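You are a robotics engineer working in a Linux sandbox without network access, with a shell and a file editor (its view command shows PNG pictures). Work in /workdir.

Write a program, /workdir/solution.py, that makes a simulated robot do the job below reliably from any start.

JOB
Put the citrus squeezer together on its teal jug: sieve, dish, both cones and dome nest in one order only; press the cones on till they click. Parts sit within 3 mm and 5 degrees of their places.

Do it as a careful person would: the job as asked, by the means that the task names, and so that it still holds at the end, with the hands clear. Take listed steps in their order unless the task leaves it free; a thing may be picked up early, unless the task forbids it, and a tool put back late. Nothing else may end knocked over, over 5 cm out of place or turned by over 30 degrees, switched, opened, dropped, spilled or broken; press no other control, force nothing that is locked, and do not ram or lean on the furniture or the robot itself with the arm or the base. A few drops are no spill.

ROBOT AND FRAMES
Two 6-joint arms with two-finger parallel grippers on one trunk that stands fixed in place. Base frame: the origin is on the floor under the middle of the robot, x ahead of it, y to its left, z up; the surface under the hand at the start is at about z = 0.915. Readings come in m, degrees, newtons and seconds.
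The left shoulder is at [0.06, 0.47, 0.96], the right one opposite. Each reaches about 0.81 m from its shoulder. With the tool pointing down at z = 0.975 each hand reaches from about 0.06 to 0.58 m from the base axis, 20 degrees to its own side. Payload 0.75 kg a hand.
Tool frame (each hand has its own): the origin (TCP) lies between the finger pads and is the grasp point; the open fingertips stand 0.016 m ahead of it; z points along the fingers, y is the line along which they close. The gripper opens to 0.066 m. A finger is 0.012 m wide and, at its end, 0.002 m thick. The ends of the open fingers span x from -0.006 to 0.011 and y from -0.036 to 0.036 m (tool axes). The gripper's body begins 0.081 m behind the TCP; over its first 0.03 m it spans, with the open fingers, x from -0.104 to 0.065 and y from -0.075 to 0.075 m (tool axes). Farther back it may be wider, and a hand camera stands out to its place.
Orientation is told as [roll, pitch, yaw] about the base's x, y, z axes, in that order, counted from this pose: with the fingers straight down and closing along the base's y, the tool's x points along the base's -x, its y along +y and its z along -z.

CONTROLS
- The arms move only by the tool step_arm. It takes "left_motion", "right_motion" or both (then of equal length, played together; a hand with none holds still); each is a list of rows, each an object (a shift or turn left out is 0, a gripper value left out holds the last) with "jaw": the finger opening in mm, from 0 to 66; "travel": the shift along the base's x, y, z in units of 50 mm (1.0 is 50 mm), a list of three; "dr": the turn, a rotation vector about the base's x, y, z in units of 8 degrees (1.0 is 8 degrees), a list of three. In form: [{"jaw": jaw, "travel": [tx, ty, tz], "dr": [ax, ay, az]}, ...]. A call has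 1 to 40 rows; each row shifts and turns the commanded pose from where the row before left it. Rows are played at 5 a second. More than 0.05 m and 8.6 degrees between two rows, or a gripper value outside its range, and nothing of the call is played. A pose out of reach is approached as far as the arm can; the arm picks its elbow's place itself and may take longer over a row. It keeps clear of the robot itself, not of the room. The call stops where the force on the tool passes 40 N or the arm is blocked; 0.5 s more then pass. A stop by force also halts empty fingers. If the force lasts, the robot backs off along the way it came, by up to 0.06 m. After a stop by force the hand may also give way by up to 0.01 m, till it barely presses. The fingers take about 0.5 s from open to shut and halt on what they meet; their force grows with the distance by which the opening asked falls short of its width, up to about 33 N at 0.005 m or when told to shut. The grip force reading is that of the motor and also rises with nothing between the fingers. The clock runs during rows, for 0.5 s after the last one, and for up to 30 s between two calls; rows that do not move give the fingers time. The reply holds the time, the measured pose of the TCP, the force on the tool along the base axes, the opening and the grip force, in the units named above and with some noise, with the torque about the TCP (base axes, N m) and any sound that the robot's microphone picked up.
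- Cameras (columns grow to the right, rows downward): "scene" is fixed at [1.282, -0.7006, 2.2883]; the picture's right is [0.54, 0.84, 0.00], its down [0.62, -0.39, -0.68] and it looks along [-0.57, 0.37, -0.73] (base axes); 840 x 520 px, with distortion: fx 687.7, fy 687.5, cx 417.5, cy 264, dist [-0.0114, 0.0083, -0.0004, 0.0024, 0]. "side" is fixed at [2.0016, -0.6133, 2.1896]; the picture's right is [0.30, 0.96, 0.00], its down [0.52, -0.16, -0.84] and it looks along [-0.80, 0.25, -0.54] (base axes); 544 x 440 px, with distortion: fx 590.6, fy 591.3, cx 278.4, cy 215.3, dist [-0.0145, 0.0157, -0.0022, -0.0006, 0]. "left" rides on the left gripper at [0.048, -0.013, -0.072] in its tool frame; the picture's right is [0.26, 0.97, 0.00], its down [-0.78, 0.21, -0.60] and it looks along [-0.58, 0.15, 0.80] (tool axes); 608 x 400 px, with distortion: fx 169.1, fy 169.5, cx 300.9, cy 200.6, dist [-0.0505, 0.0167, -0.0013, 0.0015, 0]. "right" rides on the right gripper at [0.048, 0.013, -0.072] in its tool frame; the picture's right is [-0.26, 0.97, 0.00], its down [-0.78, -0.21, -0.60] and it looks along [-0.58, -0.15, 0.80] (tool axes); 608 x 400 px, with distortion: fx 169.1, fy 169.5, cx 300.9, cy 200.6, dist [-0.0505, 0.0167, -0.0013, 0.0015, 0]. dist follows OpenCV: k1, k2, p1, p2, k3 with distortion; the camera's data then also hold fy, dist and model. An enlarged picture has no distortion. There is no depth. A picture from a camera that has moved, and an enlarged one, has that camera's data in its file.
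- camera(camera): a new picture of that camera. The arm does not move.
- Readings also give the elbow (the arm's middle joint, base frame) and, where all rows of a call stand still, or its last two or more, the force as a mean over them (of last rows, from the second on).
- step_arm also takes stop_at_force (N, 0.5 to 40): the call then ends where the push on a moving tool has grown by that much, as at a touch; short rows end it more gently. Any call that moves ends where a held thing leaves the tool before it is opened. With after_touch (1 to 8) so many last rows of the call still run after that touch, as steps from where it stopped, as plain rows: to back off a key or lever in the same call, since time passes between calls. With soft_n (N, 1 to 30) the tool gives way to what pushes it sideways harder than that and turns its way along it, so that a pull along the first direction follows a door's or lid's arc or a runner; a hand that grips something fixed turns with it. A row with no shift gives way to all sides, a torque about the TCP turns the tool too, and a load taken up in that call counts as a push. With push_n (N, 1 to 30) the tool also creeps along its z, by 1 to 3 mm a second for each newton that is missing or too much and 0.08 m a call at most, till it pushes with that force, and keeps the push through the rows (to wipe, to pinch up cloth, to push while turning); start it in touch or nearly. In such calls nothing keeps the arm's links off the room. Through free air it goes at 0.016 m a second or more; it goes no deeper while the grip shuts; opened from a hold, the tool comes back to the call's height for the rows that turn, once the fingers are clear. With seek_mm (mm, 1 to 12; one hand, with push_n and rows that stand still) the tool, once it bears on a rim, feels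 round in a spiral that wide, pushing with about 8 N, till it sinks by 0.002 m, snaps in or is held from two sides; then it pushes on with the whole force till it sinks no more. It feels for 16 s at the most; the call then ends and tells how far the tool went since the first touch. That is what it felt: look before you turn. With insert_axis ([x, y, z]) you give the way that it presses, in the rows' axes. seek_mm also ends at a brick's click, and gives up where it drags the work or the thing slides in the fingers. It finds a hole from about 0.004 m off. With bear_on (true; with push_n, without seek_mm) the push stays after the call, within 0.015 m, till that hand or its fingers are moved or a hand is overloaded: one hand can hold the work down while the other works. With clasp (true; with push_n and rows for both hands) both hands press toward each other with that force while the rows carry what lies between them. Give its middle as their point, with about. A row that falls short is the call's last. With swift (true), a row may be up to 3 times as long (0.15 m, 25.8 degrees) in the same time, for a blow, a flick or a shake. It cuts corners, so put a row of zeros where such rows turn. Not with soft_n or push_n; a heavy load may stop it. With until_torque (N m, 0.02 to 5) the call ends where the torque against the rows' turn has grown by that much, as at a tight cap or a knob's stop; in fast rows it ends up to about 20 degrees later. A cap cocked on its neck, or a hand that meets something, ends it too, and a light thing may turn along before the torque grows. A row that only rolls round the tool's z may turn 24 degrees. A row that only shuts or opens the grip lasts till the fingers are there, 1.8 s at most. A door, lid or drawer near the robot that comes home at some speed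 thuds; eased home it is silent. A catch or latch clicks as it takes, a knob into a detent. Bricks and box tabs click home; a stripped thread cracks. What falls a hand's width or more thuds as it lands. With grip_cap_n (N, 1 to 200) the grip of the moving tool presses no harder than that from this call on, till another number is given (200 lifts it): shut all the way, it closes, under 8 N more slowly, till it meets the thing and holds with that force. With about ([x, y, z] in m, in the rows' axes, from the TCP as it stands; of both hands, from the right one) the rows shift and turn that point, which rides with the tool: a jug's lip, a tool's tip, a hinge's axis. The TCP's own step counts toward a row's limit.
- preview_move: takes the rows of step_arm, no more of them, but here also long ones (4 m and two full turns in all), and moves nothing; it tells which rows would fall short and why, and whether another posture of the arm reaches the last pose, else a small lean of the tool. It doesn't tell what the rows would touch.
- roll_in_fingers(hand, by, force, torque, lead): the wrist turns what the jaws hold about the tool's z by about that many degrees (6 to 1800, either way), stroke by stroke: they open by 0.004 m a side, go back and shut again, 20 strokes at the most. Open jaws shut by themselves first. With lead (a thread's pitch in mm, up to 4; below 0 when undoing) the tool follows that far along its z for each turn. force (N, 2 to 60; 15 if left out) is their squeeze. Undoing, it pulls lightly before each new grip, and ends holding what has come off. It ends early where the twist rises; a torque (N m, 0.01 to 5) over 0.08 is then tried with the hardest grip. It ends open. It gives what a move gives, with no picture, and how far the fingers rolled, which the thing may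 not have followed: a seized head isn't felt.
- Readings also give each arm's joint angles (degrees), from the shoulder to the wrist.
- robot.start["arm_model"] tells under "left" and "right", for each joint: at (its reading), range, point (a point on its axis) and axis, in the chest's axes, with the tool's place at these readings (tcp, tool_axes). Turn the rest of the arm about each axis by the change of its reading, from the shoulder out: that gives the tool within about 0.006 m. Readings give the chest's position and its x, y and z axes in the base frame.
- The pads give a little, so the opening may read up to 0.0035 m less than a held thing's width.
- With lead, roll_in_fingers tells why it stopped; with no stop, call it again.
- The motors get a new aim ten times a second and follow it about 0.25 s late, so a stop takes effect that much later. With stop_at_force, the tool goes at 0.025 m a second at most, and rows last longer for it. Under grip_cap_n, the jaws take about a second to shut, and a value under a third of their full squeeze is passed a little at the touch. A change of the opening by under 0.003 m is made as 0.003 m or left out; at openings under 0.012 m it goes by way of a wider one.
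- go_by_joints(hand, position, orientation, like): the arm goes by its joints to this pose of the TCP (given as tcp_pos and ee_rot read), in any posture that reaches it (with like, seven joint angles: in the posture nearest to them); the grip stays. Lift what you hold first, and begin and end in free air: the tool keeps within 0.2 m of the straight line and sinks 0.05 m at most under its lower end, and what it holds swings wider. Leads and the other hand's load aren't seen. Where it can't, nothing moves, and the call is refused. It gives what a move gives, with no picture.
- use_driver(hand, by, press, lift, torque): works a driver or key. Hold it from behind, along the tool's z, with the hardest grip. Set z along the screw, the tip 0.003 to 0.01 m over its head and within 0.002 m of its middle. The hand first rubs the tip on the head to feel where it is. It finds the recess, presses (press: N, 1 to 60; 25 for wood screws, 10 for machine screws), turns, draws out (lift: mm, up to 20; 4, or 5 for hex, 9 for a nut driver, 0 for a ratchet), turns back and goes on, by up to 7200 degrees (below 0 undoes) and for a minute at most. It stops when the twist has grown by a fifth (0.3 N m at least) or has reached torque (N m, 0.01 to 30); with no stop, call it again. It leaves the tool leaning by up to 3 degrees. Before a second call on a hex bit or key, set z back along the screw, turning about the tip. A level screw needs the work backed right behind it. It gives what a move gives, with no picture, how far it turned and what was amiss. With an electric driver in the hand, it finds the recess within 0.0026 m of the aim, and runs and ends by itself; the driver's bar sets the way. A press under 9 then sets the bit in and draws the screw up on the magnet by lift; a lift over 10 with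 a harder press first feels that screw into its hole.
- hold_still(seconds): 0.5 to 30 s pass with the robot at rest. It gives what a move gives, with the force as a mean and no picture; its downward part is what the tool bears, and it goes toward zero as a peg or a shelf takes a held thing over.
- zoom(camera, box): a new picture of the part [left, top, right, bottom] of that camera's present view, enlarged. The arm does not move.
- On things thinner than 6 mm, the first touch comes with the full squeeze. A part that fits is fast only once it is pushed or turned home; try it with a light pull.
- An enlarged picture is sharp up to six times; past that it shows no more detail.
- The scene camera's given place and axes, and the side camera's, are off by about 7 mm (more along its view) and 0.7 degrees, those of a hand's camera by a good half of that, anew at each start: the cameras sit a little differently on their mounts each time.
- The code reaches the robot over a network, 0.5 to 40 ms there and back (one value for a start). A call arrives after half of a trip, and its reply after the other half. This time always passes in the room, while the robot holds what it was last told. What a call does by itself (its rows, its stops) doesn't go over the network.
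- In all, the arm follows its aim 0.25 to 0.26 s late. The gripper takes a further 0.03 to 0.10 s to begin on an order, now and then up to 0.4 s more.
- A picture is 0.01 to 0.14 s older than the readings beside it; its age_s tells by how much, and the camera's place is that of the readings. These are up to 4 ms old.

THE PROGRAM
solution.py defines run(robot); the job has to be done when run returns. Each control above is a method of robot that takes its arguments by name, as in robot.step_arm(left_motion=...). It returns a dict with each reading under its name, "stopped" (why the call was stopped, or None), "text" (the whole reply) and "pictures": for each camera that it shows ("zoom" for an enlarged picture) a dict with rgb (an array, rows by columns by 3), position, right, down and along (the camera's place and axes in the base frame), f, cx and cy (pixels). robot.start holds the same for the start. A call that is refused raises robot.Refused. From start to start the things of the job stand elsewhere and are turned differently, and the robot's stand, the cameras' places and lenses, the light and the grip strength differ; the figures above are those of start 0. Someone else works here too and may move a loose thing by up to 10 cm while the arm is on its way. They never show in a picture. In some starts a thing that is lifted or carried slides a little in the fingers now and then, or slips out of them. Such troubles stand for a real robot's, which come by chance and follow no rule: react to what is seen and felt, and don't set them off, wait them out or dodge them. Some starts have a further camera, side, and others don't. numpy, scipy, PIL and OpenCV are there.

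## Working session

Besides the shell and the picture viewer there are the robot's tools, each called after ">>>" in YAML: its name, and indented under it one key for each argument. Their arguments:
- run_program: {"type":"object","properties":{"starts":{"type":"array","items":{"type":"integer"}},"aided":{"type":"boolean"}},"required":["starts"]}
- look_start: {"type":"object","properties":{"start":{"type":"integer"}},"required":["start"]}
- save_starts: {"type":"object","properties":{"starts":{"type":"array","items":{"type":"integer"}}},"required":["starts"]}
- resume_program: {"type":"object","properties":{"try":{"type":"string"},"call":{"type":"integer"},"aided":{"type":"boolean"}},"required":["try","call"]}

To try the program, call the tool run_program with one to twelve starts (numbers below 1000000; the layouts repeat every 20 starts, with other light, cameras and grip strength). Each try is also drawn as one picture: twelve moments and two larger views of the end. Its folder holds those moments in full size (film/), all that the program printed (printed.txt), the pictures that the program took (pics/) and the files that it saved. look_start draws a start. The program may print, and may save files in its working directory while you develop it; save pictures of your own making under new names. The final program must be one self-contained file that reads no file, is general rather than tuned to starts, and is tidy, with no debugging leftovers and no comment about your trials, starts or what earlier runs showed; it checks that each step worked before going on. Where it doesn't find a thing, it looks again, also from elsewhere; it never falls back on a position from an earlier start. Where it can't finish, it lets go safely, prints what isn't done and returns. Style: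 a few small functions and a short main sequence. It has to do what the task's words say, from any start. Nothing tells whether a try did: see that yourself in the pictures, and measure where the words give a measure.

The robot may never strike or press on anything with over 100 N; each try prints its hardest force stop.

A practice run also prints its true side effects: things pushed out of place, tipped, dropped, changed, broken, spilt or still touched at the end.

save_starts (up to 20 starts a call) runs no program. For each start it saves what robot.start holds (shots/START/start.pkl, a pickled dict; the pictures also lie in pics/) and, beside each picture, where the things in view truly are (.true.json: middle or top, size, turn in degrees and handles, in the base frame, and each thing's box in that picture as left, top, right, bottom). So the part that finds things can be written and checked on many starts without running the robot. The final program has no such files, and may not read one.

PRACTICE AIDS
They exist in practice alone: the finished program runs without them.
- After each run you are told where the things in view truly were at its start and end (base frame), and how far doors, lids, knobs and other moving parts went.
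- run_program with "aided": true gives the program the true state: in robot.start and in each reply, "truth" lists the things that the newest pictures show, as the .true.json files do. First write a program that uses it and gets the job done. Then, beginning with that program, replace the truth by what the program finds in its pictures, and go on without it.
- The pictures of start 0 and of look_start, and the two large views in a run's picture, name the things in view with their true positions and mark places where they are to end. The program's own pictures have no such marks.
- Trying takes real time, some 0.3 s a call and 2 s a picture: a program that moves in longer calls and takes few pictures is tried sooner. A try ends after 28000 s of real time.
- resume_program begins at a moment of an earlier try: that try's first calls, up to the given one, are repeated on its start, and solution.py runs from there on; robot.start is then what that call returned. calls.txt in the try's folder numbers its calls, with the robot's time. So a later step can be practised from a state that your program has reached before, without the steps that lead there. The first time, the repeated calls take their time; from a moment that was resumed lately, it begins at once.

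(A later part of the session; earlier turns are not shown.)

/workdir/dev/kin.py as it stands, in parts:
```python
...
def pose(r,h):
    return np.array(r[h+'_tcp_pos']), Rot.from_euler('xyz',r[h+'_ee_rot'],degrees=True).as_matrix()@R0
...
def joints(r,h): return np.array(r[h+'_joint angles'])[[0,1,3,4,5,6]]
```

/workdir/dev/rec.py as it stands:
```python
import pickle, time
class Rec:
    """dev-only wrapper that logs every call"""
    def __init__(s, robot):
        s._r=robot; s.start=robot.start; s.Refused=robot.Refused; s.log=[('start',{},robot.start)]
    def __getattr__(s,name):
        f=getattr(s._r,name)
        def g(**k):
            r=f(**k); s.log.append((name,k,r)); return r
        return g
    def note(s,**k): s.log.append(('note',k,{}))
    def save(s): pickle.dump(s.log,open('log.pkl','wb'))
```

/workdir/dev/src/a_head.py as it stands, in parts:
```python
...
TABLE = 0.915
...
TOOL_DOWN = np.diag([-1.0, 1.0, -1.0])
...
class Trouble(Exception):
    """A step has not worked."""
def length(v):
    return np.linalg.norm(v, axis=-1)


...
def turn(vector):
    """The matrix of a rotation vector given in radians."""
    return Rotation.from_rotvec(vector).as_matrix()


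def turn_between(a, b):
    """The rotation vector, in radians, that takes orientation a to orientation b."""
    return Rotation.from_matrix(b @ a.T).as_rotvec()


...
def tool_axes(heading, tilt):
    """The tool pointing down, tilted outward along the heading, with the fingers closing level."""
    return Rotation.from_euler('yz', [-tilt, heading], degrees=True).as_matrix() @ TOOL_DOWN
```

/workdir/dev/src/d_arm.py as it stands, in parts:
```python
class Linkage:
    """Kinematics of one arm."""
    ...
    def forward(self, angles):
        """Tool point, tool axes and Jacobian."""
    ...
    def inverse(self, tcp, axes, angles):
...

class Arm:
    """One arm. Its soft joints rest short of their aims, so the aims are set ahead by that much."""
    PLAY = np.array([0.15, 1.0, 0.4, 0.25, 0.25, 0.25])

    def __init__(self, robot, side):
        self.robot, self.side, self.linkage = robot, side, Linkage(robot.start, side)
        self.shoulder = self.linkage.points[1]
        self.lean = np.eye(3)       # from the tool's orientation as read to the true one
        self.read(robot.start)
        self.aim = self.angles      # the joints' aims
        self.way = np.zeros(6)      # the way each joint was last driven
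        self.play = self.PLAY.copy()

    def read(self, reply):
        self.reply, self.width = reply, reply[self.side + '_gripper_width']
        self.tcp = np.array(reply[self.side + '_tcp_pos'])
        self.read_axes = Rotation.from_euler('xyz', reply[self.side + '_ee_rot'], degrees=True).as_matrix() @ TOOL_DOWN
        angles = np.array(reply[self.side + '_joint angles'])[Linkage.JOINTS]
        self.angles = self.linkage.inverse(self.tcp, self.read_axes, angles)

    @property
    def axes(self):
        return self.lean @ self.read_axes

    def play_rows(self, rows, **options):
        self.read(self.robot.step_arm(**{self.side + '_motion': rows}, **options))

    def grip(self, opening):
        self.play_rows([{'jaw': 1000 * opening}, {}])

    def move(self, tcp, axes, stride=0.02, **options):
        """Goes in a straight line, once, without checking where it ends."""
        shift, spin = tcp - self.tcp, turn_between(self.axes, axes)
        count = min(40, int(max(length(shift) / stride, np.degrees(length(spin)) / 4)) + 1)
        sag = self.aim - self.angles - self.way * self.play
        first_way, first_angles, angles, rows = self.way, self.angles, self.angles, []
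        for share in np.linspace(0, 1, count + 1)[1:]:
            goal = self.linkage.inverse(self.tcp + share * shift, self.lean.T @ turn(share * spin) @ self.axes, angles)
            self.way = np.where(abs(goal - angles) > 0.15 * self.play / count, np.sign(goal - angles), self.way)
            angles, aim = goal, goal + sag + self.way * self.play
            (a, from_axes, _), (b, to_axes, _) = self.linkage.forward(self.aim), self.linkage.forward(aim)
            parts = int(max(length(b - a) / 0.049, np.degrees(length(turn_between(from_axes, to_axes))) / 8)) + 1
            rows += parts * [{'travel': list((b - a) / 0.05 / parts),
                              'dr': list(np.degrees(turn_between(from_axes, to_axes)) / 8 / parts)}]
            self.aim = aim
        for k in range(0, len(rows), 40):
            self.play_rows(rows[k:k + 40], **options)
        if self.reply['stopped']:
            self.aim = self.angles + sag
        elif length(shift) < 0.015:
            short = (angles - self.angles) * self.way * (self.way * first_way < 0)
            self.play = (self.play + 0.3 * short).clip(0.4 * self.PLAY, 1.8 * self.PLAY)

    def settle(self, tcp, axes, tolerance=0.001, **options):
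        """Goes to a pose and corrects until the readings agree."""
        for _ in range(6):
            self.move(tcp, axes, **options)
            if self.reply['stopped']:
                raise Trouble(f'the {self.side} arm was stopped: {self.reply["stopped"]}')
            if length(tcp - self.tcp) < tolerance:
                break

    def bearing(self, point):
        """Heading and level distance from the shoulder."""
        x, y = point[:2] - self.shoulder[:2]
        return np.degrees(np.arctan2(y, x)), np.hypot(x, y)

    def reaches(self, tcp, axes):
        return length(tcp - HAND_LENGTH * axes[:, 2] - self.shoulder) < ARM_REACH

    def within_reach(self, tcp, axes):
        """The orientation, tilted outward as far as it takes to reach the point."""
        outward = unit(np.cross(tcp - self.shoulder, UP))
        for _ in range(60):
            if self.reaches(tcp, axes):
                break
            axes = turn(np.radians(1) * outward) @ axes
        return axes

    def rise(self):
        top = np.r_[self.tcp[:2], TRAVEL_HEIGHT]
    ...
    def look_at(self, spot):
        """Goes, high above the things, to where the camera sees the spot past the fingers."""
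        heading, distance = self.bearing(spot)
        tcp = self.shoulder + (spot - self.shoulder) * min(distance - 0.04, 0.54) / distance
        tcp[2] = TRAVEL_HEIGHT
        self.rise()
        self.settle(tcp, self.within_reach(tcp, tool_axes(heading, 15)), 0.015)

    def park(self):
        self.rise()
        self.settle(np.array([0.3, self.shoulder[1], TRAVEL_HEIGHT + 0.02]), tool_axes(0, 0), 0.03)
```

```bash
cd /workdir; cat runs/007_start20/sweep.txt
```

```text
down
[ 0.00 -0.10 -0.15] [ 0.09 -0.00  0.03] [-0.06 -0.00  0.08  0.12 -0.08 -0.09] [11.00  0.00  5.00]
[ 0.10 -0.30 -0.20] [ 0.00  0.00  0.00] [-0.04  0.01  0.12  0.01 -0.13 -0.05] [11.00  0.00  6.00]
[ 0.00 -0.70 -0.35] [ 0.00  0.00  0.00] [-0.10 -0.01  0.23  0.03 -0.21 -0.11] [11.00 -1.00  6.00]
[-0.10 -0.70 -0.20] [ 0.00  0.00  0.00] [-0.10 -0.03  0.28  0.03 -0.24 -0.11] [10.00  0.00  6.00]
[-0.10 -0.90 -0.35] [ 0.09 -0.00  0.03] [-0.17 -0.04  0.36  0.16 -0.31 -0.22] [ 9.00  1.00  5.00]
[-0.20 -1.30 -0.60] [ 0.00  0.00  0.00] [-0.18 -0.06  0.49  0.06 -0.42 -0.20] [11.00 -0.00  7.00]
[-0.40 -1.20 -0.45] [ 0.00  0.10  0.00] [-0.17 -0.04  0.45  0.06 -0.31 -0.18] [10.00 -0.00  5.00]
[-0.40 -1.30 -0.30] [ 0.09  0.10  0.03] [-0.23 -0.04  0.47  0.18 -0.32 -0.27] [11.00  1.00  6.00]
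[-0.70 -1.60 -1.65] [ 0.10  0.20  0.03] [-0.27 -0.04  0.76  0.19 -0.51 -0.32] [11.00  0.00  6.00]
[-0.80 -1.60 -1.60] [ 0.10  0.20  0.03] [-0.27 -0.07  0.83  0.20 -0.56 -0.33] [11.00 -0.00  6.00]
[-0.90 -1.60 -1.45] [ 0.10  0.20  0.03] [-0.27 -0.09  0.88  0.20 -0.58 -0.33] [11.00  2.00  6.00]
[-0.70 -1.60 -1.20] [ 0.09  0.10  0.03] [-0.27 -0.12  0.94  0.20 -0.72 -0.33] [10.00 -1.00  6.00]
[-0.80 -1.60 -1.15] [ 0.09  0.10  0.03] [-0.27 -0.14  1.01  0.20 -0.76 -0.33] [10.00  1.00  5.00]
[-0.80 -1.40 -0.70] [ 0.10  0.20  0.03] [-0.24 -0.07  0.85  0.19 -0.58 -0.30] [ 9.00 -1.00  5.00]
[-0.90 -1.40 -0.55] [ 0.10  0.20  0.03] [-0.24 -0.09  0.90  0.19 -0.61 -0.30] [ 8.00  0.00  4.00]
[-0.80 -1.40 -0.40] [ 0.09  0.10  0.03] [-0.24 -0.14  1.01  0.19 -0.76 -0.30] [10.00 -1.00  5.00]
zero
[-0.10  0.00 -0.10] [ 0.00  0.10 -0.00] [ 0.00  0.05 -0.07 -0.00  0.12  0.00] [10.00  1.00  5.00]
[-0.20 -0.10 -0.20] [ 0.00  0.10 -0.10] [ 0.00  0.02 -0.02 -0.04  0.09  0.11] [ 9.00  0.00  5.00]
[-0.20 -0.10 -0.30] [ 0.00  0.10 -0.10] [ 0.00  0.02  0.00 -0.04  0.07  0.11] [ 8.00 -0.00  4.00]
[-0.20 -0.10 -0.70] [ 0.00  0.10 -0.10] [ 0.00  0.02  0.09 -0.04 -0.01  0.11] [ 8.00  0.00  4.00]
[-0.20 -0.10 -0.70] [ 0.00  0.10 -0.10] [ 0.00  0.02  0.09 -0.04 -0.01  0.11] [ 7.00  1.00  5.00]
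[-0.30 -0.20 -0.80] [ 0.00  0.10 -0.10] [-0.01 -0.00  0.13 -0.03 -0.03  0.09] [ 7.00 -0.00  3.00]
down1
[ 0.20  0.10  0.20] [-0.00 -0.10  0.00] [ 0.01 -0.03  0.22 -0.00 -0.29  0.01] [12.00  0.00  7.00]
[ 0.10  0.10  1.10] [-0.00 -0.10  0.00] [ 0.01 -0.06  0.27 -0.00 -0.31  0.00] [ 8.00  1.00  5.00]
[ 0.40  0.00  1.70] [-0.00 -0.20  0.00] [-0.00 -0.07  0.38  0.01 -0.52 -0.02] [12.00 -0.00  7.00]
[ 0.80 -0.20  2.00] [-0.00 -0.30  0.00] [-0.03 -0.06  0.52  0.02 -0.77 -0.05] [11.00 -0.00  6.00]
[ 0.30 -0.20  1.10] [-0.00 -0.20  0.00] [-0.03 -0.10  0.93  0.02 -1.03 -0.06] [11.00 -0.00  7.00]
[ 0.50  0.00  0.60] [-0.00 -0.20  0.00] [-0.00 -0.07  1.17  0.01 -1.30 -0.04] [11.00  0.00  6.00]
[ 0.60 -0.10  1.50] [-0.00 -0.20  0.00] [-0.01 -0.05  1.17  0.02 -1.31 -0.05] [11.00  1.00  5.00]
[ 0.50 -0.40  1.80] [-0.00 -0.20  0.00] [-0.06 -0.07  1.33  0.03 -1.45 -0.10] [11.00 -0.00  6.00]
[ 0.30  0.00  1.60] [-0.00 -0.20  0.00] [-0.00 -0.12  1.62  0.02 -1.70 -0.05] [10.00 -0.00  7.00]
[-0.10 -0.30  0.10] [ 0.00  0.00  0.00] [-0.04 -0.07  1.99  0.03 -1.92 -0.10] [11.00  0.00  6.00]
[-0.10 -0.40  0.90] [ 0.00  0.00  0.00] [-0.06 -0.07  2.03  0.04 -1.95 -0.12] [10.00  0.00  5.00]
[ 0.10 -0.30  1.30] [-0.00 -0.10  0.00] [-0.04 -0.10  2.21  0.03 -2.20 -0.11] [11.00  0.00  6.00]
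y
[-0.10  0.15 -0.10] [ 0.00  0.00  0.00] [ 0.06 -0.02  0.04 -0.02 -0.03  0.06] [ 2.00  0.00  1.00]
[-0.20  0.30  0.10] [ 0.00  0.00  0.00] [ 0.11 -0.04  0.03 -0.04  0.00  0.12] [ 5.00 -1.00  2.00]
[-0.30  0.05  0.00] [ 0.00  0.00  0.00] [ 0.11 -0.06  0.08 -0.04 -0.02  0.12] [ 5.00 -0.00  2.00]
[-0.30 -0.10  0.00] [ 0.00  0.00  0.00] [ 0.13 -0.06  0.08 -0.04 -0.02  0.13] [ 5.00 -0.00  2.00]
[-0.30 -0.35  0.00] [ 0.00  0.00  0.00] [ 0.13 -0.06  0.08 -0.04 -0.02  0.13] [ 4.00 -1.00  1.00]
[-0.40 -0.20 -0.20] [ 0.00  0.00  0.00] [ 0.18 -0.08  0.14 -0.06 -0.07  0.19] [ 4.00 -0.00  1.00]
[-0.40 -0.35 -0.20] [ 0.00  0.00  0.00] [ 0.20 -0.08  0.14 -0.07 -0.07  0.21] [ 5.00  0.00  1.00]
[-0.30  0.00  0.00] [ 0.00  0.00  0.00] [ 0.28 -0.05  0.07 -0.09 -0.02  0.29] [ 2.00  0.00 -1.00]
[-0.30 -0.15  0.10] [ 0.00  0.00  0.00] [ 0.29 -0.05  0.05 -0.10 -0.01  0.31] [ 1.00 -1.00  0.00]
[-0.30  0.00  0.10] [ 0.00  0.00  0.00] [ 0.35 -0.05  0.05 -0.12 -0.01  0.37] [ 2.00 -0.00  0.00]
[-0.30 -0.25  0.20] [ 0.00  0.00  0.00] [ 0.35 -0.05  0.03 -0.12  0.01  0.37] [ 1.00 -1.00 -0.00]
[-0.50  0.70  0.30] [ 0.00  0.00  0.00] [ 0.52 -0.09  0.06 -0.18  0.02  0.55] [ 6.00 -0.00  1.00]
[-0.50  0.55  0.20] [ 0.00  0.00  0.00] [ 0.53 -0.08  0.08 -0.18 -0.00  0.56] [ 8.00 -2.00  4.00]
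[-0.50  0.30  0.10] [ 0.00  0.00  0.00] [ 0.53 -0.08  0.10 -0.18 -0.02  0.56] [ 7.00 -1.00  4.00]
[-0.60  0.15  0.00] [ 0.00  0.00  0.00] [ 0.55 -0.10  0.14 -0.19 -0.05  0.58] [ 6.00  0.00  4.00]
[-0.60 -0.10  0.00] [ 0.00  0.00  0.00] [ 0.55 -0.10  0.14 -0.19 -0.05  0.58] [ 4.00 -0.00  2.00]
x
[-0.65 -0.10 -0.30] [ 0.00  0.00  0.00] [-0.01 -0.17  0.28  0.00 -0.11 -0.01] [15.00  0.00  4.00]
[-0.50 -0.10 -0.30] [ 0.00  0.00  0.00] [-0.01 -0.19  0.30  0.00 -0.11 -0.01] [15.00  0.00  5.00]
[-0.35  0.00 -0.30] [ 0.00  0.00  0.00] [ 0.00 -0.21  0.33 -0.00 -0.12  0.00] [14.00 -0.00  5.00]
[-0.20  0.00 -0.40] [ 0.00  0.00  0.00] [ 0.00 -0.23  0.37 -0.00 -0.14  0.00] [13.00 -0.00  4.00]
[-0.05  0.00 -0.40] [ 0.00  0.00  0.00] [ 0.01 -0.25  0.39 -0.00 -0.15  0.00] [15.00  0.00  5.00]
[ 0.10  0.00 -0.40] [ 0.00  0.00  0.00] [ 0.01 -0.27  0.42 -0.00 -0.15  0.00] [15.00  1.00  5.00]
[-0.25  0.00  0.60] [-0.00 -0.10  0.00] [ 0.01 -0.45  0.49 -0.01 -0.13  0.01] [16.00  0.00  4.00]
[-0.20  0.00  0.60] [-0.00 -0.10  0.00] [ 0.01 -0.49  0.53 -0.01 -0.14  0.01] [15.00  0.00  4.00]
[-0.15  0.00  0.30] [-0.00 -0.10  0.00] [ 0.01 -0.53  0.64 -0.01 -0.21  0.01] [15.00  0.00  5.00]
[-0.00  0.00  0.30] [-0.00 -0.10  0.00] [ 0.01 -0.55  0.66 -0.01 -0.22  0.01] [13.00 -1.00  5.00]
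[ 0.35  0.10  0.50] [-0.00 -0.10  0.00] [ 0.03 -0.53  0.60 -0.01 -0.17  0.03] [13.00 -0.00  4.00]
[ 0.30  0.10 -0.30] [ 0.00  0.00  0.00] [ 0.03 -0.52  0.72 -0.01 -0.20  0.02] [14.00 -0.00  5.00]
[ 0.25  0.30 -0.10] [ 0.00  0.00  0.00] [ 0.06 -0.58  0.76 -0.02 -0.18  0.06] [15.00  0.00  5.00]
[ 0.30  0.30 -0.10] [ 0.00  0.00  0.00] [ 0.06 -0.61  0.80 -0.02 -0.19  0.06] [15.00 -0.00  5.00]
[ 0.45  0.60 -0.20] [ 0.00  0.00  0.00] [ 0.10 -0.63  0.84 -0.03 -0.22  0.11] [15.00 -0.00  4.00]
[ 0.60  0.60 -0.20] [ 0.00  0.00  0.00] [ 0.10 -0.65  0.87 -0.03 -0.22  0.11] [13.00 -1.00  4.00]
pitch
[ 0.50  0.00  0.40] [-0.00  0.00 -0.00] [-0.00  0.17 -0.31  0.00  0.24 -0.00] [-10.00 -0.00 -5.00]
[ 0.50 -0.10  0.70] [-0.00 -0.10 -0.00] [-0.02  0.17 -0.36  0.01  0.30 -0.01] [-10.00  1.00 -5.00]
[ 0.60 -0.10  0.80] [ 0.00 -0.30  0.00] [-0.02  0.12 -0.31  0.00  0.19 -0.02] [-10.00 -0.00 -4.00]
[ 0.50 -0.10  0.90] [-0.00  0.40  0.10] [-0.04  0.63 -1.12  0.05  1.29 -0.12] [-11.00  0.00 -4.00]
[ 0.60  0.10  0.90] [-0.00  0.30 -0.00] [ 0.00  0.65 -1.15  0.02  1.29  0.02] [-10.00  0.00 -5.00]
[ 0.70  0.10  1.10] [-0.00  0.20 -0.00] [ 0.00  0.68 -1.21  0.02  1.34  0.02] [-8.00  0.00 -4.00]
[ 0.80  0.00  1.10] [-0.00  0.10 -0.00] [-0.01  0.69 -1.24  0.02  1.35  0.00] [-7.00  1.00 -1.00]
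[ 0.90  0.00  1.10] [ 0.10 -0.00  0.02] [-0.07  0.71 -1.26  0.14  1.35 -0.07] [-6.00 -0.00 -1.00]
[ 1.00  0.20  1.10] [ 0.10 -0.10  0.02] [-0.04  0.73 -1.29  0.13  1.35 -0.04] [-12.00 -0.00 -6.00]
[ 1.30  0.10  1.20] [ 0.10 -0.20  0.02] [-0.05  0.79 -1.39  0.13  1.39 -0.06] [-5.00  1.00 -2.00]
[ 0.30 -0.20  0.00] [-0.10 -0.00  0.08] [-0.01  0.79 -1.21 -0.05  1.52 -0.07] [-13.00 -1.00 -6.00]
[ 0.50 -0.10 -0.20] [-0.00  0.00 -0.00] [-0.03  0.90 -1.32  0.04  1.62 -0.01] [-11.00 -0.00 -7.00]
```

```bash
cd /workdir; cat > dev/an5.py <<'E'
import sys; sys.path.insert(0,'dev')
from kin import *
np.set_printoptions(precision=2,suppress=True,linewidth=220,formatter={'float':lambda v:'%6.2f'%v})
log=pickle.load(open('runs/005_start2/log.pkl','rb')); h='right'; A0=None
for i,(n,k,r) in enumerate(log[:60]):
    if n=='note':
        st=log[i-1][2]; z=log[i+1][2]['pictures']['zoom']; p,R=pose(st,h)
        A=np.array([z['right'],z['down'],z['along']])@R
        if A0 is None: A0=A
        print(Rot.from_matrix(A0.T@A).as_rotvec(degrees=True),R.T@(z['position']-p)*1000, st['right_ee_rot'], st['right_joint angles'], joints(st,h)-k['q'])
E
python dev/an5.py
```

```text
[ -0.00   0.00   0.00] [ 48.12  12.04 -72.39] [1.1, -29.5, 46.7] [46.5, 23.1, 0.0, 65.8, 1.4, 61.8, -0.9] [ -0.27  -0.39   0.97   1.09   0.38  -1.14]
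[  0.04   0.05  -0.06] [ 47.91  12.24 -72.50] [1.5, -29.7, 46.0] [46.5, 23.3, 0.0, 65.3, 1.4, 61.7, -0.2] [ -0.42  -0.49   0.77   0.79   0.58  -0.74]
[ -0.06   0.10  -0.05] [ 48.21  12.28 -72.21] [2.4, -30.6, 45.5] [46.6, 23.6, 0.0, 65.2, 2.1, 60.6, -0.1] [ -0.47  -0.49   0.97   1.19  -0.22  -0.94]
[ -0.02   0.14  -0.03] [ 47.93  12.39 -72.30] [2.7, -30.5, 45.2] [46.7, 23.9, 0.0, 65.0, 2.2, 60.6, 0.2] [ -0.52  -0.49   1.07   0.99   0.08  -0.94]
[ -0.04   0.00  -0.04] [ 48.15  12.21 -72.14] [3.0, -31.0, 45.0] [47.0, 24.0, 0.0, 65.0, 2.2, 60.1, 0.5] [ -0.37  -0.69   1.37   0.69  -0.12  -0.94]
[  0.00   0.06  -0.05] [ 48.13  12.19 -72.19] [3.7, -31.1, 44.6] [47.0, 24.3, 0.0, 64.7, 2.8, 59.9, 0.6] [ -0.52  -0.69   1.37   0.99  -0.02  -1.14]
[ -0.02   0.07  -0.05] [ 48.14  12.27 -72.31] [3.7, -31.1, 44.6] [47.0, 24.3, 0.0, 64.6, 2.8, 59.9, 0.6] [ -0.37  -0.39   0.97   1.29  -0.32  -0.84]
[  0.05   0.10  -0.00] [ 48.11  12.11 -72.09] [3.2, -31.0, 44.8] [47.0, 24.3, 0.0, 64.7, 2.4, 59.9, 0.6] [ -0.22  -0.09   0.77   1.19  -0.62  -0.54]
[  0.01   0.02  -0.01] [ 48.23  11.95 -72.26] [2.7, -30.5, 45.6] [46.8, 24.3, 0.0, 64.7, 2.4, 60.5, -0.2] [ -0.27   0.21   0.47   1.49  -0.32  -1.04]
[ -0.01   0.06  -0.07] [ 48.43  12.01 -72.40] [2.2, -30.1, 46.0] [46.7, 24.3, 0.0, 65.0, 2.2, 60.6, -0.5] [ -0.22   0.51   0.47   1.59  -0.52  -1.04]
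[  0.01   0.07  -0.03] [ 48.08  12.04 -72.22] [1.7, -29.4, 46.3] [46.6, 24.3, 0.0, 65.2, 1.8, 61.1, -0.7] [ -0.17   0.81   0.37   1.49  -0.32  -0.94]
[  0.02   0.06  -0.01] [ 47.92  12.16 -72.47] [1.2, -28.9, 46.6] [46.4, 24.3, 0.0, 65.6, 1.5, 61.2, -0.9] [ -0.22   1.11   0.47   1.49  -0.52  -0.84]
[  0.01   0.11   0.03] [ 48.15  12.27 -72.31] [0.7, -28.2, 46.9] [46.3, 24.3, 0.0, 65.7, 1.1, 61.9, -1.2] [ -0.17   1.41   0.27   1.39  -0.12  -0.84]
[  0.01   0.10  -0.00] [ 47.92  11.95 -72.29] [0.2, -27.6, 47.2] [46.2, 24.2, 0.0, 66.3, 0.8, 61.9, -1.4] [ -0.12   1.61   0.57   1.39  -0.42  -0.74]
[  0.01   0.10  -0.05] [ 48.36  12.22 -71.97] [-0.4, -27.3, 47.6] [46.0, 24.0, 0.0, 66.6, 0.4, 62.1, -1.6] [ -0.17   1.71   0.57   1.29  -0.52  -0.64]
[  0.01   0.02   0.01] [ 48.09  12.13 -72.17] [-0.9, -27.3, 47.8] [45.8, 23.7, 0.0, 66.9, 0.0, 62.2, -1.8] [ -0.22   1.71   0.57   1.19  -0.72  -0.54]
[ -0.01   0.05  -0.03] [ 48.23  12.19 -72.15] [-1.4, -26.7, 48.6] [45.6, 23.4, 0.0, 67.1, 0.0, 62.9, -2.7] [ -0.27   1.71   0.47   1.49  -0.32  -1.14]
[ -0.06   0.04  -0.05] [ 48.12  12.16 -72.29] [-1.9, -26.6, 48.9] [45.4, 22.9, 0.0, 67.6, -0.4, 62.9, -2.9] [ -0.32   1.51   0.67   1.39  -0.62  -1.04]
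[ -0.01   0.08  -0.01] [ 48.08  12.26 -72.20] [-2.4, -26.0, 49.1] [45.4, 22.7, 0.0, 67.6, -0.9, 63.6, -3.0] [ -0.17   1.61   0.37   1.19  -0.22  -0.84]
```

```bash
cd /workdir; cat dev/rec.py dev/src/a_head.py dev/src/d_arm.py > solution.py
cat >> solution.py <<'E'
def run(robot):
    robot=Rec(robot); np.set_printoptions(precision=2,suppress=True,linewidth=200,formatter={'float':lambda v:'%5.2f'%v})
    a=Arm(robot,'right'); a.move(np.array([.53,-.47,1.12]),tool_axes(0,20))
    out=open('sweep.txt','w')
    def sweep(name,d,rot,n,pre):
        print(name,file=out)
        def go(d,rot):
            z=a.axes[:,2]*2.5
            a.play_rows([{'travel':list(np.array(d)/50),'dr':list(Rotation.from_matrix(turn(np.radians(z))@turn(np.radians(rot))).as_rotvec(degrees=True)/8)},{'dr':list(-z/8)}])
        if pre: go(np.array(d)*pre,np.array(rot)*pre)
        p0,R0,q0=a.tcp,a.axes,a.angles
        for i in range(n):
            go(d,rot)
            print((a.tcp-p0)*1000-np.array(d)*(i+1),np.degrees(turn_between(R0,a.axes))-np.array(rot)*(i+1),a.angles-q0,np.round(a.reply['right_contact_force']),file=out)
    sweep('down',[0,0,-.25],[0,0,0],12,160)
    sweep('down1',[0,0,-1],[0,0,0],10,0)
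    sweep('y',[0,.25,0],[0,0,0],12,60)
    sweep('pitch',[0,0,0],[0,.1,0],12,50)
    out.close()
E
```

```text
(no output)
```

>>> run_program:
  starts: [20]
  aided: true

```text
start 20: the program ran to its end; ended at 51 s after 50 calls; force stops 0; side effects: none; picture: runs/008_start20/film.png
truly, at the start (base frame, m): teal squeezer jug middle [0.466, 0.243, 0.938], turned 10.0 degrees; white pulp sieve middle [0.451, -0.158, 0.925], turned 75.0 degrees; orange pip dish middle [0.514, -0.042, 0.929], turned 104.0 degrees; clear dome middle [0.393, 0.076, 0.946], turned 57.0 degrees; green lime cone middle [0.503, 0.082, 0.932], turned 105.0 degrees; yellow lemon cone middle [0.378, 0.239, 0.94], turned -88.0 degrees
truly, at the end (base frame, m): teal squeezer jug middle [0.466, 0.243, 0.938], turned 10.0 degrees; white pulp sieve middle [0.451, -0.158, 0.925], turned 75.0 degrees; orange pip dish middle [0.514, -0.042, 0.929], turned 104.0 degrees; clear dome middle [0.393, 0.076, 0.946], turned 57.0 degrees; green lime cone middle [0.503, 0.082, 0.932], turned 105.0 degrees; yellow lemon cone middle [0.378, 0.239, 0.94], turned -88.0 degrees; lemon flesh middle [0.683, -0.498, 0.958], slid to 0.0 (shut 0.0, open 0.02); lemon half middle [0.683, -0.498, 0.94], turned -90.0 degrees; lemon plate middle [0.7, -0.545, 0.925], turned -90.0 degrees; lemon middle [0.745, -0.18, 0.978], turned -80.0 degrees; lemon middle [0.728, -0.127, 0.955], turned -73.0 degrees; lemon bowl middle [0.732, -0.126, 0.957], turned -77.0 degrees; lemon middle [0.721, -0.07, 0.98], turned -48.0 degrees
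truly, parts that move: lemon flesh slides from 0 (shut) to 20 (open) mm: 0 at the start, 0 to 0 on the way, 0 at the end
```

```bash
cd /workdir; cat runs/008_start20/sweep.txt
```

```text
down
[-0.10 -0.20 -1.05] [-0.09  0.00  0.07] [ 0.00 -0.04  0.30 -0.07 -0.26 -0.08] [10.00  0.00  7.00]
[-0.40 -0.50 -1.20] [-0.09  0.10  0.07] [-0.04 -0.03  0.35 -0.06 -0.21 -0.12] [10.00  0.00  5.00]
[-0.60 -1.80 -1.05] [-0.28  0.10  0.40] [-0.18 -0.07  0.41 -0.08 -0.23 -0.63] [10.00  1.00  6.00]
[-0.50 -2.10 -2.00] [-0.19  0.20  0.24] [-0.24  0.01  0.51 -0.03 -0.31 -0.52] [11.00 -0.00  5.00]
[-0.60 -2.50 -1.85] [-0.19  0.20  0.04] [-0.27 -0.01  0.57 -0.09 -0.35 -0.34] [ 3.00  0.00  1.00]
[-0.60 -2.50 -1.70] [-0.19  0.20  0.14] [-0.28 -0.01  0.58 -0.05 -0.36 -0.46] [ 4.00  0.00  0.00]
[-0.70 -2.80 -1.25] [-0.19  0.20 -0.26] [-0.26 -0.04  0.58 -0.19 -0.34 -0.02] [ 4.00 -0.00  2.00]
[-0.90 -2.20 -1.50] [-0.09  0.20  0.07] [-0.27 -0.08  0.73  0.02 -0.45 -0.37] [ 3.00  0.00 -0.00]
[-1.00 -2.70 -1.55] [ 0.00  0.20 -0.40] [-0.32 -0.11  0.84 -0.03 -0.53  0.07] [ 4.00 -1.00  2.00]
[-1.00 -2.70 -1.30] [-0.19  0.20 -0.16] [-0.26 -0.11  0.83 -0.15 -0.52 -0.13] [ 9.00 -0.00  4.00]
[-1.00 -2.60 -1.15] [-0.19  0.20  0.14] [-0.30 -0.10  0.84 -0.04 -0.53 -0.48] [ 1.00  0.00 -1.00]
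[-0.50 -2.40 -0.80] [-0.09  0.10 -0.03] [-0.29 -0.07  0.80 -0.00 -0.62 -0.29] [ 8.00  1.00  4.00]
down1
[-0.10 -0.30  0.80] [-0.00  0.00 -0.20] [-0.01 -0.03  0.07 -0.06 -0.05  0.19] [ 9.00 -1.00  6.00]
[-0.50 -0.90 -0.10] [-0.19  0.10 -0.26] [ 0.00 -0.06  0.46 -0.27 -0.31  0.26] [ 5.00  0.00  2.00]
[-0.10 -0.30 -0.10] [-0.19  0.00  0.14] [ 0.02 -0.05  0.65 -0.14 -0.61 -0.14] [ 2.00  0.00  1.00]
[-0.40  0.00 -0.50] [ 0.00  0.10 -0.00] [-0.00 -0.05  0.91  0.01 -0.76 -0.02] [ 2.00  0.00  1.00]
[-0.50 -0.10  0.40] [-0.09  0.10  0.37] [-0.03 -0.07  0.95  0.04 -0.77 -0.44] [ 7.00  0.00  4.00]
[-0.40 -0.40  0.80] [-0.09  0.10 -0.13] [ 0.01 -0.06  1.05 -0.13 -0.90  0.11] [ 9.00 -0.00  6.00]
[-0.10 -0.30 -0.30] [-0.00 -0.10 -0.20] [-0.01 -0.15  1.62 -0.05 -1.58  0.15] [ 5.00  0.00  3.00]
[-0.40 -0.10  0.10] [ 0.00  0.10 -0.00] [-0.01 -0.07  1.59  0.02 -1.41 -0.06] [12.00 -1.00  6.00]
[-1.00 -0.40  0.30] [-0.09  0.20 -0.03] [-0.01 -0.13  1.80 -0.09 -1.47 -0.02] [10.00 -0.00  6.00]
[-0.70 -0.30  1.20] [ 0.00  0.10 -0.30] [ 0.00 -0.14  1.86 -0.09 -1.62  0.27] [ 5.00 -0.00  4.00]
y
[-0.20  0.15 -0.30] [-0.19  0.10 -0.06] [ 0.15  0.03 -0.01 -0.26  0.08  0.23] [ 2.00 -1.00 -0.00]
[-0.40  0.60 -0.20] [-0.09  0.10 -0.13] [ 0.22 -0.01  0.03 -0.21  0.08  0.37] [ 1.00  0.00 -0.00]
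[ 0.00  1.25 -0.10] [ 0.09 -0.00 -0.07] [ 0.25  0.00  0.01 -0.01 -0.03  0.33] [10.00 -0.00  5.00]
[ 0.00  0.60 -0.30] [-0.09  0.00 -0.13] [ 0.29  0.00  0.05 -0.24 -0.06  0.44] [ 6.00  0.00  3.00]
[-0.30  0.45 -0.50] [-0.09  0.10 -0.03] [ 0.29  0.01  0.06 -0.20  0.03  0.33] [-1.00 -0.00 -3.00]
[-0.70  0.60 -0.60] [ 0.00  0.20 -0.30] [ 0.34 -0.00  0.08 -0.21  0.12  0.67] [-1.00 -0.00 -2.00]
[-1.00  0.35 -0.60] [-0.09  0.20 -0.03] [ 0.34 -0.06  0.15 -0.22  0.10  0.39] [-5.00 -1.00 -5.00]
[-0.60  0.50 -0.50] [-0.09  0.10 -0.13] [ 0.41 -0.05  0.14 -0.28  0.00  0.57] [10.00  0.00  6.00]
[-0.50  0.35 -1.00] [-0.09  0.00 -0.03] [ 0.41 -0.09  0.32 -0.24 -0.23  0.46] [ 5.00  0.00  1.00]
[-0.80  0.50 -0.90] [ 0.10  0.10 -0.27] [ 0.42 -0.09  0.28 -0.13 -0.10  0.72] [-2.00 -1.00 -3.00]
[-1.00  0.25 -0.90] [-0.09  0.20 -0.03] [ 0.47 -0.06  0.21 -0.26  0.04  0.52] [-1.00 -1.00 -3.00]
[-1.60  0.30 -0.80] [-0.09  0.30  0.07] [ 0.50 -0.11  0.24 -0.23  0.17  0.45] [-7.00  0.00 -6.00]
pitch
[ 0.40  0.50  0.30] [ 0.10 -0.10  0.32] [-0.02  0.09 -0.19  0.18  0.10 -0.34] [-5.00  1.00 -1.00]
[ 0.50  0.30  0.40] [ 0.10 -0.10  0.22] [-0.03  0.18 -0.35  0.16  0.27 -0.25] [-15.00 -0.00 -8.00]
[ 0.60  0.60  0.30] [ 0.10 -0.10  0.22] [ 0.01  0.28 -0.48  0.15  0.40 -0.21] [-6.00  0.00 -1.00]
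[ 1.00  0.70  0.80] [ 0.10 -0.20  0.42] [-0.00  0.37 -0.71  0.21  0.54 -0.42] [-2.00 -0.00  2.00]
[ 0.80  0.10  1.20] [ 0.00 -0.20  0.20] [-0.02  0.41 -0.85  0.06  0.75 -0.21] [-12.00 -1.00 -6.00]
[ 0.80  0.30  1.10] [ 0.10 -0.30  0.22] [-0.04  0.40 -0.83  0.17  0.72 -0.25] [-10.00 -1.00 -4.00]
[ 0.90  0.90  1.10] [ 0.20 -0.30  0.15] [ 0.01  0.50 -0.98  0.24  0.87 -0.12] [-13.00  0.00 -8.00]
[ 0.10  0.40  0.80] [ 0.00  0.10  0.40] [-0.00  0.69 -1.28  0.12  1.49 -0.38] [-15.00 -1.00 -9.00]
[ 0.20  0.50  0.90] [ 0.10 -0.00  0.22] [-0.01  0.71 -1.32  0.18  1.51 -0.21] [-11.00 -0.00 -4.00]
[ 0.40  0.90  0.70] [ 0.10 -0.10  0.62] [-0.00  0.76 -1.35  0.27  1.50 -0.60] [-8.00  1.00 -2.00]
[ 0.60  0.70  0.30] [ 0.10 -0.10  0.42] [-0.01  0.87 -1.44  0.22  1.58 -0.41] [-16.00 -1.00 -8.00]
[ 0.40  0.60  0.10] [ 0.10 -0.10  0.32] [-0.01  0.89 -1.45  0.20  1.66 -0.31] [-9.00  0.00 -3.00]
```

```bash
cd /workdir; cat dev/rec.py dev/src/a_head.py dev/src/d_arm.py > solution.py
cat >> solution.py <<'E'
def nudge(a,d,k,gain=1):
    J=a.linkage.forward(a.angles)[2][:3]; use=[0,2,4]
    dq=np.zeros(6); dq[use]=np.degrees(np.linalg.solve(J[:,use],d))
    size=abs(np.radians(dq))*length(J.T)
    way=np.where(size>0.0003,np.sign(dq),0)
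    aim=a.aim+gain*dq*abs(way)+(way-a.way)*a.PLAY*np.where(np.isin(np.arange(6),use),k,1); a.way=way
    (p,A,_),(q,B,_)=a.linkage.forward(a.aim),a.linkage.forward(aim); a.aim=aim
    a.play_rows([{'travel':list((q-p)/.05),'dr':list(np.degrees(turn_between(A,B))/8)}])
def run(robot):
    robot=Rec(robot); np.set_printoptions(precision=1,suppress=True,linewidth=200)
    a=Arm(robot,'right'); out=open('sweep.txt','w'); rng=np.random.default_rng(1)
    for x in (.47,.62):
        for k in (0,.6,1):
            a.move(np.array([x-.03,-.49,1.10]),tool_axes(0,25)); p=np.array([x,-.47,1.05]); R=tool_axes(0,25); a.move(p,R)
            print('x',x,'k',k,'arrive',(a.tcp-p)*1000,length(p-.2*R[:,2]-a.shoulder),file=out)
            for j in range(4):
                if j: p=p+np.r_[rng.normal(size=2)*.0015,-.002]
                es=[]
                for i in range(7):
                    nudge(a,p-a.tcp,k); e=(a.tcp-p)*1000; es.append(str(e))
                    if length(e[:2])<.5 and abs(e[2])<1: break
                print('  ',' '.join(es),np.degrees(turn_between(R,a.axes)),file=out)
    out.close()
E
```

```text
(no output)
```

>>> run_program:
  starts: [20]
  aided: true

```text
start 20: the program ran to its end; ended at 116 s after 143 calls; force stops 0; side effects: none; picture: runs/009_start20/film.png
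truly, at the start (base frame, m): teal squeezer jug middle [0.466, 0.243, 0.938], turned 10.0 degrees; white pulp sieve middle [0.451, -0.158, 0.925], turned 75.0 degrees; orange pip dish middle [0.514, -0.042, 0.929], turned 104.0 degrees; clear dome middle [0.393, 0.076, 0.946], turned 57.0 degrees; green lime cone middle [0.503, 0.082, 0.932], turned 105.0 degrees; yellow lemon cone middle [0.378, 0.239, 0.94], turned -88.0 degrees
truly, at the end (base frame, m): teal squeezer jug middle [0.466, 0.243, 0.938], turned 10.0 degrees; white pulp sieve middle [0.451, -0.158, 0.925], turned 75.0 degrees; orange pip dish middle [0.514, -0.042, 0.929], turned 104.0 degrees; clear dome middle [0.393, 0.076, 0.946], turned 57.0 degrees; green lime cone middle [0.503, 0.082, 0.932], turned 105.0 degrees; yellow lemon cone middle [0.378, 0.239, 0.94], turned -88.0 degrees; lemon flesh middle [0.683, -0.498, 0.958], slid to 0.0 (shut 0.0, open 0.02); lemon half middle [0.683, -0.498, 0.94], turned -90.0 degrees; lemon plate middle [0.7, -0.545, 0.925], turned -90.0 degrees; lemon middle [0.745, -0.18, 0.978], turned -80.0 degrees; lemon middle [0.728, -0.127, 0.955], turned -73.0 degrees; lemon bowl middle [0.732, -0.126, 0.957], turned -77.0 degrees; lemon middle [0.721, -0.07, 0.98], turned -48.0 degrees
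truly, parts that move: lemon flesh slides from 0 (shut) to 20 (open) mm: 0 at the start, 0 to 0 on the way, 0 at the end
```

```bash
cd /workdir; cat runs/009_start20/sweep.txt
```

```text
x 0.47 k 0 arrive [-0.4  0.5 -2.4] 0.42355444493811284
   [-1.4  1.4 -3.9] [-0.7  1.6 -1.6] [-0.7 -0.7  0.1] [ 0.1 -1.5  0.6] [ 0.2 -0.9  1. ] [0.7 0.1 1.5] [1.2 0.5 1.7] [-0.3 -0.2  0.5]
   [-0.9 -0.5 -0.7] [-0.1  0.9 -0.7] [-0.1  0.9 -0.8] [-0.2  0.8 -0.8] [-0.3  0.1 -0.4] [-0.3 -0.1  0.6]
   [-0.3  0.3  1.7] [ 1.6 -1.1  2.3] [ 0.3 -1.1 -1.5] [-0.5 -0.9 -2. ] [-1.8  0.  -2.4] [-1.2  0.1 -0.5] [-0.5  0.1  0.1] [-0.2 -0.3  0.2]
   [ 2.2 -0.   4.1] [ 1.3 -0.1  1.1] [-0.6 -0.   0. ] [-0.6  0.5  0. ] [0.2 0.5 0.1] [0.1 0.5 0. ] [-0.1 -1.2  0.5]
x 0.47 k 0.6 arrive [-1.8 -0.6  1.8] 0.42355444493811284
   [0.3 0.8 0.5] [ 0.2  0.6 -0.1] [ 0.   0.6 -0.3] [ 0.   0.5 -0.1] [-0.1 -0.2 -0.1] [ 0.  -0.6  0.2]
   [ 0.4 -1.3  0.5] [ 0.3 -0.3  0.2] [-0.1 -0.5  0.3]
   [0.4 0.4 1.5] [0.4 0.6 1.1] [-0.2  0.2 -0.8] [ 0.  -0.6  0.4]
   [-0.6 -0.4 -0.4] [0.7 0.6 0. ] [ 0.  -0.7 -0.7] [-0.8  0.3 -0.8] [-0.9 -0.6 -0.7] [-0.3  0.3 -0.1] [-0.2 -0.8  0.6]
x 0.47 k 1 arrive [-1.  -0.7  1.8] 0.42355444493811284
   [0.  0.5 0.2] [-0.7  0.1 -1.6] [-0.7  0.  -1.5] [ 0.3 -0.6  0.6] [ 0.9 -0.2  1.4] [ 0.6 -0.1  1.2] [0.3 0.3 0.6] [-0.2 -0.6  0.4]
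   [-0.9 -0.2 -1.9] [ 0.7 -0.3  2.5] [ 0.3 -0.3 -1.3] [-1.2 -0.4 -1.3] [0.3 0.6 0.1] [-0.2  0.2  0.3] [-0.1 -0.1  0.4]
   [ 0.  -1.3  1.9] [0.7 0.9 0.7] [-0.3 -0.2 -1.3] [-1.   0.2 -0.7] [ 0.3 -0.6  0.6] [0.5 0.2 0.6] [-0.2  0.1 -0.2] [-0.1 -0.2  0.6]
   [-0.1  0.6 -0.4] [ 0.3 -0.2  0.1] [-0.1 -0.4  0.4]
x 0.62 k 0 arrive [-0.3 -1.4  1.2] 0.5472762301821549
   [ 0.7  0.  -2.6] [-1.5  0.3 -3.9] [-0.5  0.5 -0.1] [0.  0.4 1.7] [0.2 0.5 2. ] [1.2 0.8 2.4] [1.5 0.7 0.6] [ 0.1 -0.6  0.2]
   [ 1.  -0.2  0.4] [ 0.1 -0.6 -0.1] [-0.1 -0.7 -0.5] [-0.2 -0.7 -1. ] [-1.  -0.6 -1.4] [-0.8 -0.6 -1.4] [-0.8 -0.2  0.9] [-0.2  0.5  0. ]
   [2.  0.7 0.5] [ 1.1  0.5 -0.7] [-2.6  0.4 -1.6] [-1.4  0.5  0.7] [1.4 1.3 2.2] [ 1.6 -0.  -0.9] [-0.9 -0.2 -1.4] [-0.   0.7  0.1]
   [ 0.5 -1.9  2.1] [ 0.5 -0.5  1.8] [ 0.  -0.4 -0.9] [-0.2 -0.2  0.1]
x 0.62 k 0.6 arrive [-2.1 -0.5  2.9] 0.5472762301821549
   [-0.2  0.5 -0.1] [ 0.1  0.3 -0.7] [ 0.1 -0.9  0. ]
   [ 1.2 -0.8 -0.1] [-1.8 -0.1 -0.8] [-1.   0.  -0.4] [2.  0.2 1.1] [0.3 0.1 0.4] [ 0.1  0.3 -0.3]
   [-0.4  0.4 -0.9] [-0.7 -0.3  1.3] [ 0.6 -0.3  2. ] [ 0.4 -0.3 -2. ] [-1.3 -0.1 -2.1] [-0.1  0.5  1.6] [0.5 0.2 1. ] [ 0.2  0.3 -0.1]
   [ 0.  -0.6 -1.2] [-0.4 -0.6 -1.4] [-1.1 -0.3 -0.4] [ 1.3 -0.1  1.2] [0.6 0.  0.7] [-0.1 -0.2 -0.2] [-0.1  0.4 -0. ]
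x 0.62 k 1 arrive [-2.2 -1.3  4.4] 0.5472762301821549
   [0.4 0.3 1.7] [ 0.   0.8 -2. ] [-1.1 -0.4  1.1] [0.9 0.7 1.8] [ 0.  -0.6 -3.5] [-0.7 -0.1  0.9] [0.7 0.  1.1] [ 0.  -1.2  0.2]
   [-0.5  0.7  0.7] [-0.1  0.6  0. ] [ 0.9 -0.4  0.1] [0.7 0.2 0.2] [-1.8  0.3 -1.2] [ 0.6 -0.   1.4] [ 0.2 -0.1 -0.9] [-0.1 -2.   0.1]
   [-0.3 -0.7 -0.8] [0.2 0.7 1.8] [ 0.6 -0.5 -2.3] [-1.5  0.  -0.2] [-0.6 -0.1  0.5] [ 0.9  0.  -0.6] [ 0.4 -0.1  1.2] [-0.2 -1.8  0.4]
   [ 0.   0.5 -2. ] [-1.9 -0.1 -2.2] [0.2 0.  0.7] [ 0.1 -2.2  0.3]
```

```bash
cd /workdir; python - <<'E'
s=open('dev/src/d_arm.py').read()
a=s.index("class Arm:"); b=s.index("    def bearing(")
s=s[:a]+'''class Arm:
    """One arm. Friction holds each joint short of its aim, so the aims are set ahead by that much."""
    PLAY = np.array([0.1, 1.0, 0.3, 0.17, 0.17, 0.17])
    FINE_JOINTS = [0, 2, 4]     # waist, elbow and wrist; the shoulder sticks too much for small steps

    def __init__(self, robot, side):
        self.robot, self.side, self.linkage = robot, side, Linkage(robot.start, side)
        self.shoulder = self.linkage.points[1]
        self.lean = np.eye(3)       # from the tool's orientation as read to the true one
        self.read(robot.start)
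        self.aim = self.angles
        self.way = np.zeros(6)      # the way in which each joint was last driven

    def read(self, reply):
        self.reply, self.width = reply, reply[self.side + '_gripper_width']
        self.tcp = np.array(reply[self.side + '_tcp_pos'])
        self.read_axes = Rotation.from_euler('xyz', reply[self.side + '_ee_rot'], degrees=True).as_matrix() @ TOOL_DOWN
        angles = np.array(reply[self.side + '_joint angles'])[Linkage.JOINTS]
        self.angles = self.linkage.inverse(self.tcp, self.read_axes, angles)

    @property
    def axes(self):
        return self.lean @ self.read_axes

    def play_rows(self, rows, **options):
        self.read(self.robot.step_arm(**{self.side + '_motion': rows}, **options))

    def grip(self, opening):
        self.play_rows([{'jaw': 1000 * opening}, {}])

    def rows_for(self, change, way):
        """The rows that turn the joints by the change and leave each of them driven the given way."""
        start, before, _ = self.linkage.forward(self.aim)
        self.aim, self.way = self.aim + change + (way - self.way) * self.PLAY, way
        end, after, _ = self.linkage.forward(self.aim)
        travel, spin = (end - start) / 0.05, np.degrees(turn_between(before, after)) / 8
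        count = int(max(length(travel), length(spin)) * 1.02) + 1
        return count * [{'travel': list(travel / count), 'dr': list(spin / count)}]

    def move(self, tcp, axes, stride=0.02):
        """Goes in a straight line to within a few millimetres of a pose."""
        shift, spin = tcp - self.tcp, turn_between(self.axes, axes)
        count = int(max(length(shift) / stride, np.degrees(length(spin)) / 4)) + 1
        sag, angles, rows = self.aim - self.angles - self.way * self.PLAY, self.angles, []
        for share in np.linspace(0, 1, count + 1)[1:]:
            goal = self.linkage.inverse(self.tcp + share * shift, self.lean.T @ turn(share * spin) @ self.axes, angles)
            change, angles = goal - angles, goal
            rows += self.rows_for(change, np.sign(change) * (abs(change) > 0.15 * self.PLAY / count))
        for first in range(0, len(rows), 40):
            self.play_rows(rows[first:first + 40])
            if self.reply['stopped']:
                self.aim, self.way = self.angles + sag, np.zeros(6)
                raise Trouble(f'the {self.side} arm was stopped: {self.reply["stopped"]}')

    def nudge(self, shift):
        """Shifts the tool point by a few millimetres."""
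        jacobian, change = self.linkage.forward(self.angles)[2][:3], np.zeros(6)
        change[self.FINE_JOINTS] = np.linalg.solve(jacobian[:, self.FINE_JOINTS], shift)
        way = np.sign(change) * (abs(change) * length(jacobian.T) > 0.0003)
        self.play_rows(self.rows_for(0.85 * np.degrees(change) * abs(way), way))

    def settle(self, tcp, axes, tolerance):
        """Goes to a pose and corrects until the readings agree with it."""
        for _ in range(8):
            miss = tcp - self.tcp
            if length(miss) > 0.007 or np.degrees(length(turn_between(self.axes, axes))) > 2:
                self.move(tcp, axes)
            else:
                self.nudge(miss)
            if length((tcp - self.tcp) * [1, 1, 0.6]) < tolerance:
                break

'''+s[b:]
open('dev/src/d_arm.py','w').write(s)
E
cat dev/rec.py dev/src/a_head.py dev/src/d_arm.py > solution.py
cat >> solution.py <<'E'
def run(robot):
    robot=Rec(robot); np.set_printoptions(precision=2,suppress=True,linewidth=200)
    arms=[Arm(robot,s) for s in('left','right')]
    for a in arms: a.park()
    pic=robot.start['pictures']['scene']
    P=np.array([[x,y,z] for x in(.25,.65) for y in(-.48,.42) for z in (.915,1.0)])
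    d=(P-pic['position'])@np.array([pic['right'],pic['down'],pic['along']]).T; uv=d[:,:2]/d[:,2:]*pic['f']+[pic['cx'],pic['cy']]
    H,W=pic['rgb'].shape[:2]
    box=[int(v) for v in np.r_[uv.min(0),uv.max(0)].clip(0,[W,H,W,H])]
    robot.note(kind='scene'); robot.zoom(camera='scene',box=box)
    for a,sg in zip(arms,(1,-1)):
        for spot in((.40,.22),(.45,.0)):
            a.look_at(np.array([spot[0],spot[1]*sg,TABLE]))
            robot.note(kind='look',hand=a.side,reply=a.reply); robot.zoom(camera=a.side,box=[0,0,608,400])
        robot.note(kind='tips',hand=a.side,reply=a.reply); robot.zoom(camera=a.side,box=[150,70,454,270])
        a.park()
    robot.save()
E
python -c "import solution"
```

```text
(no output)
```

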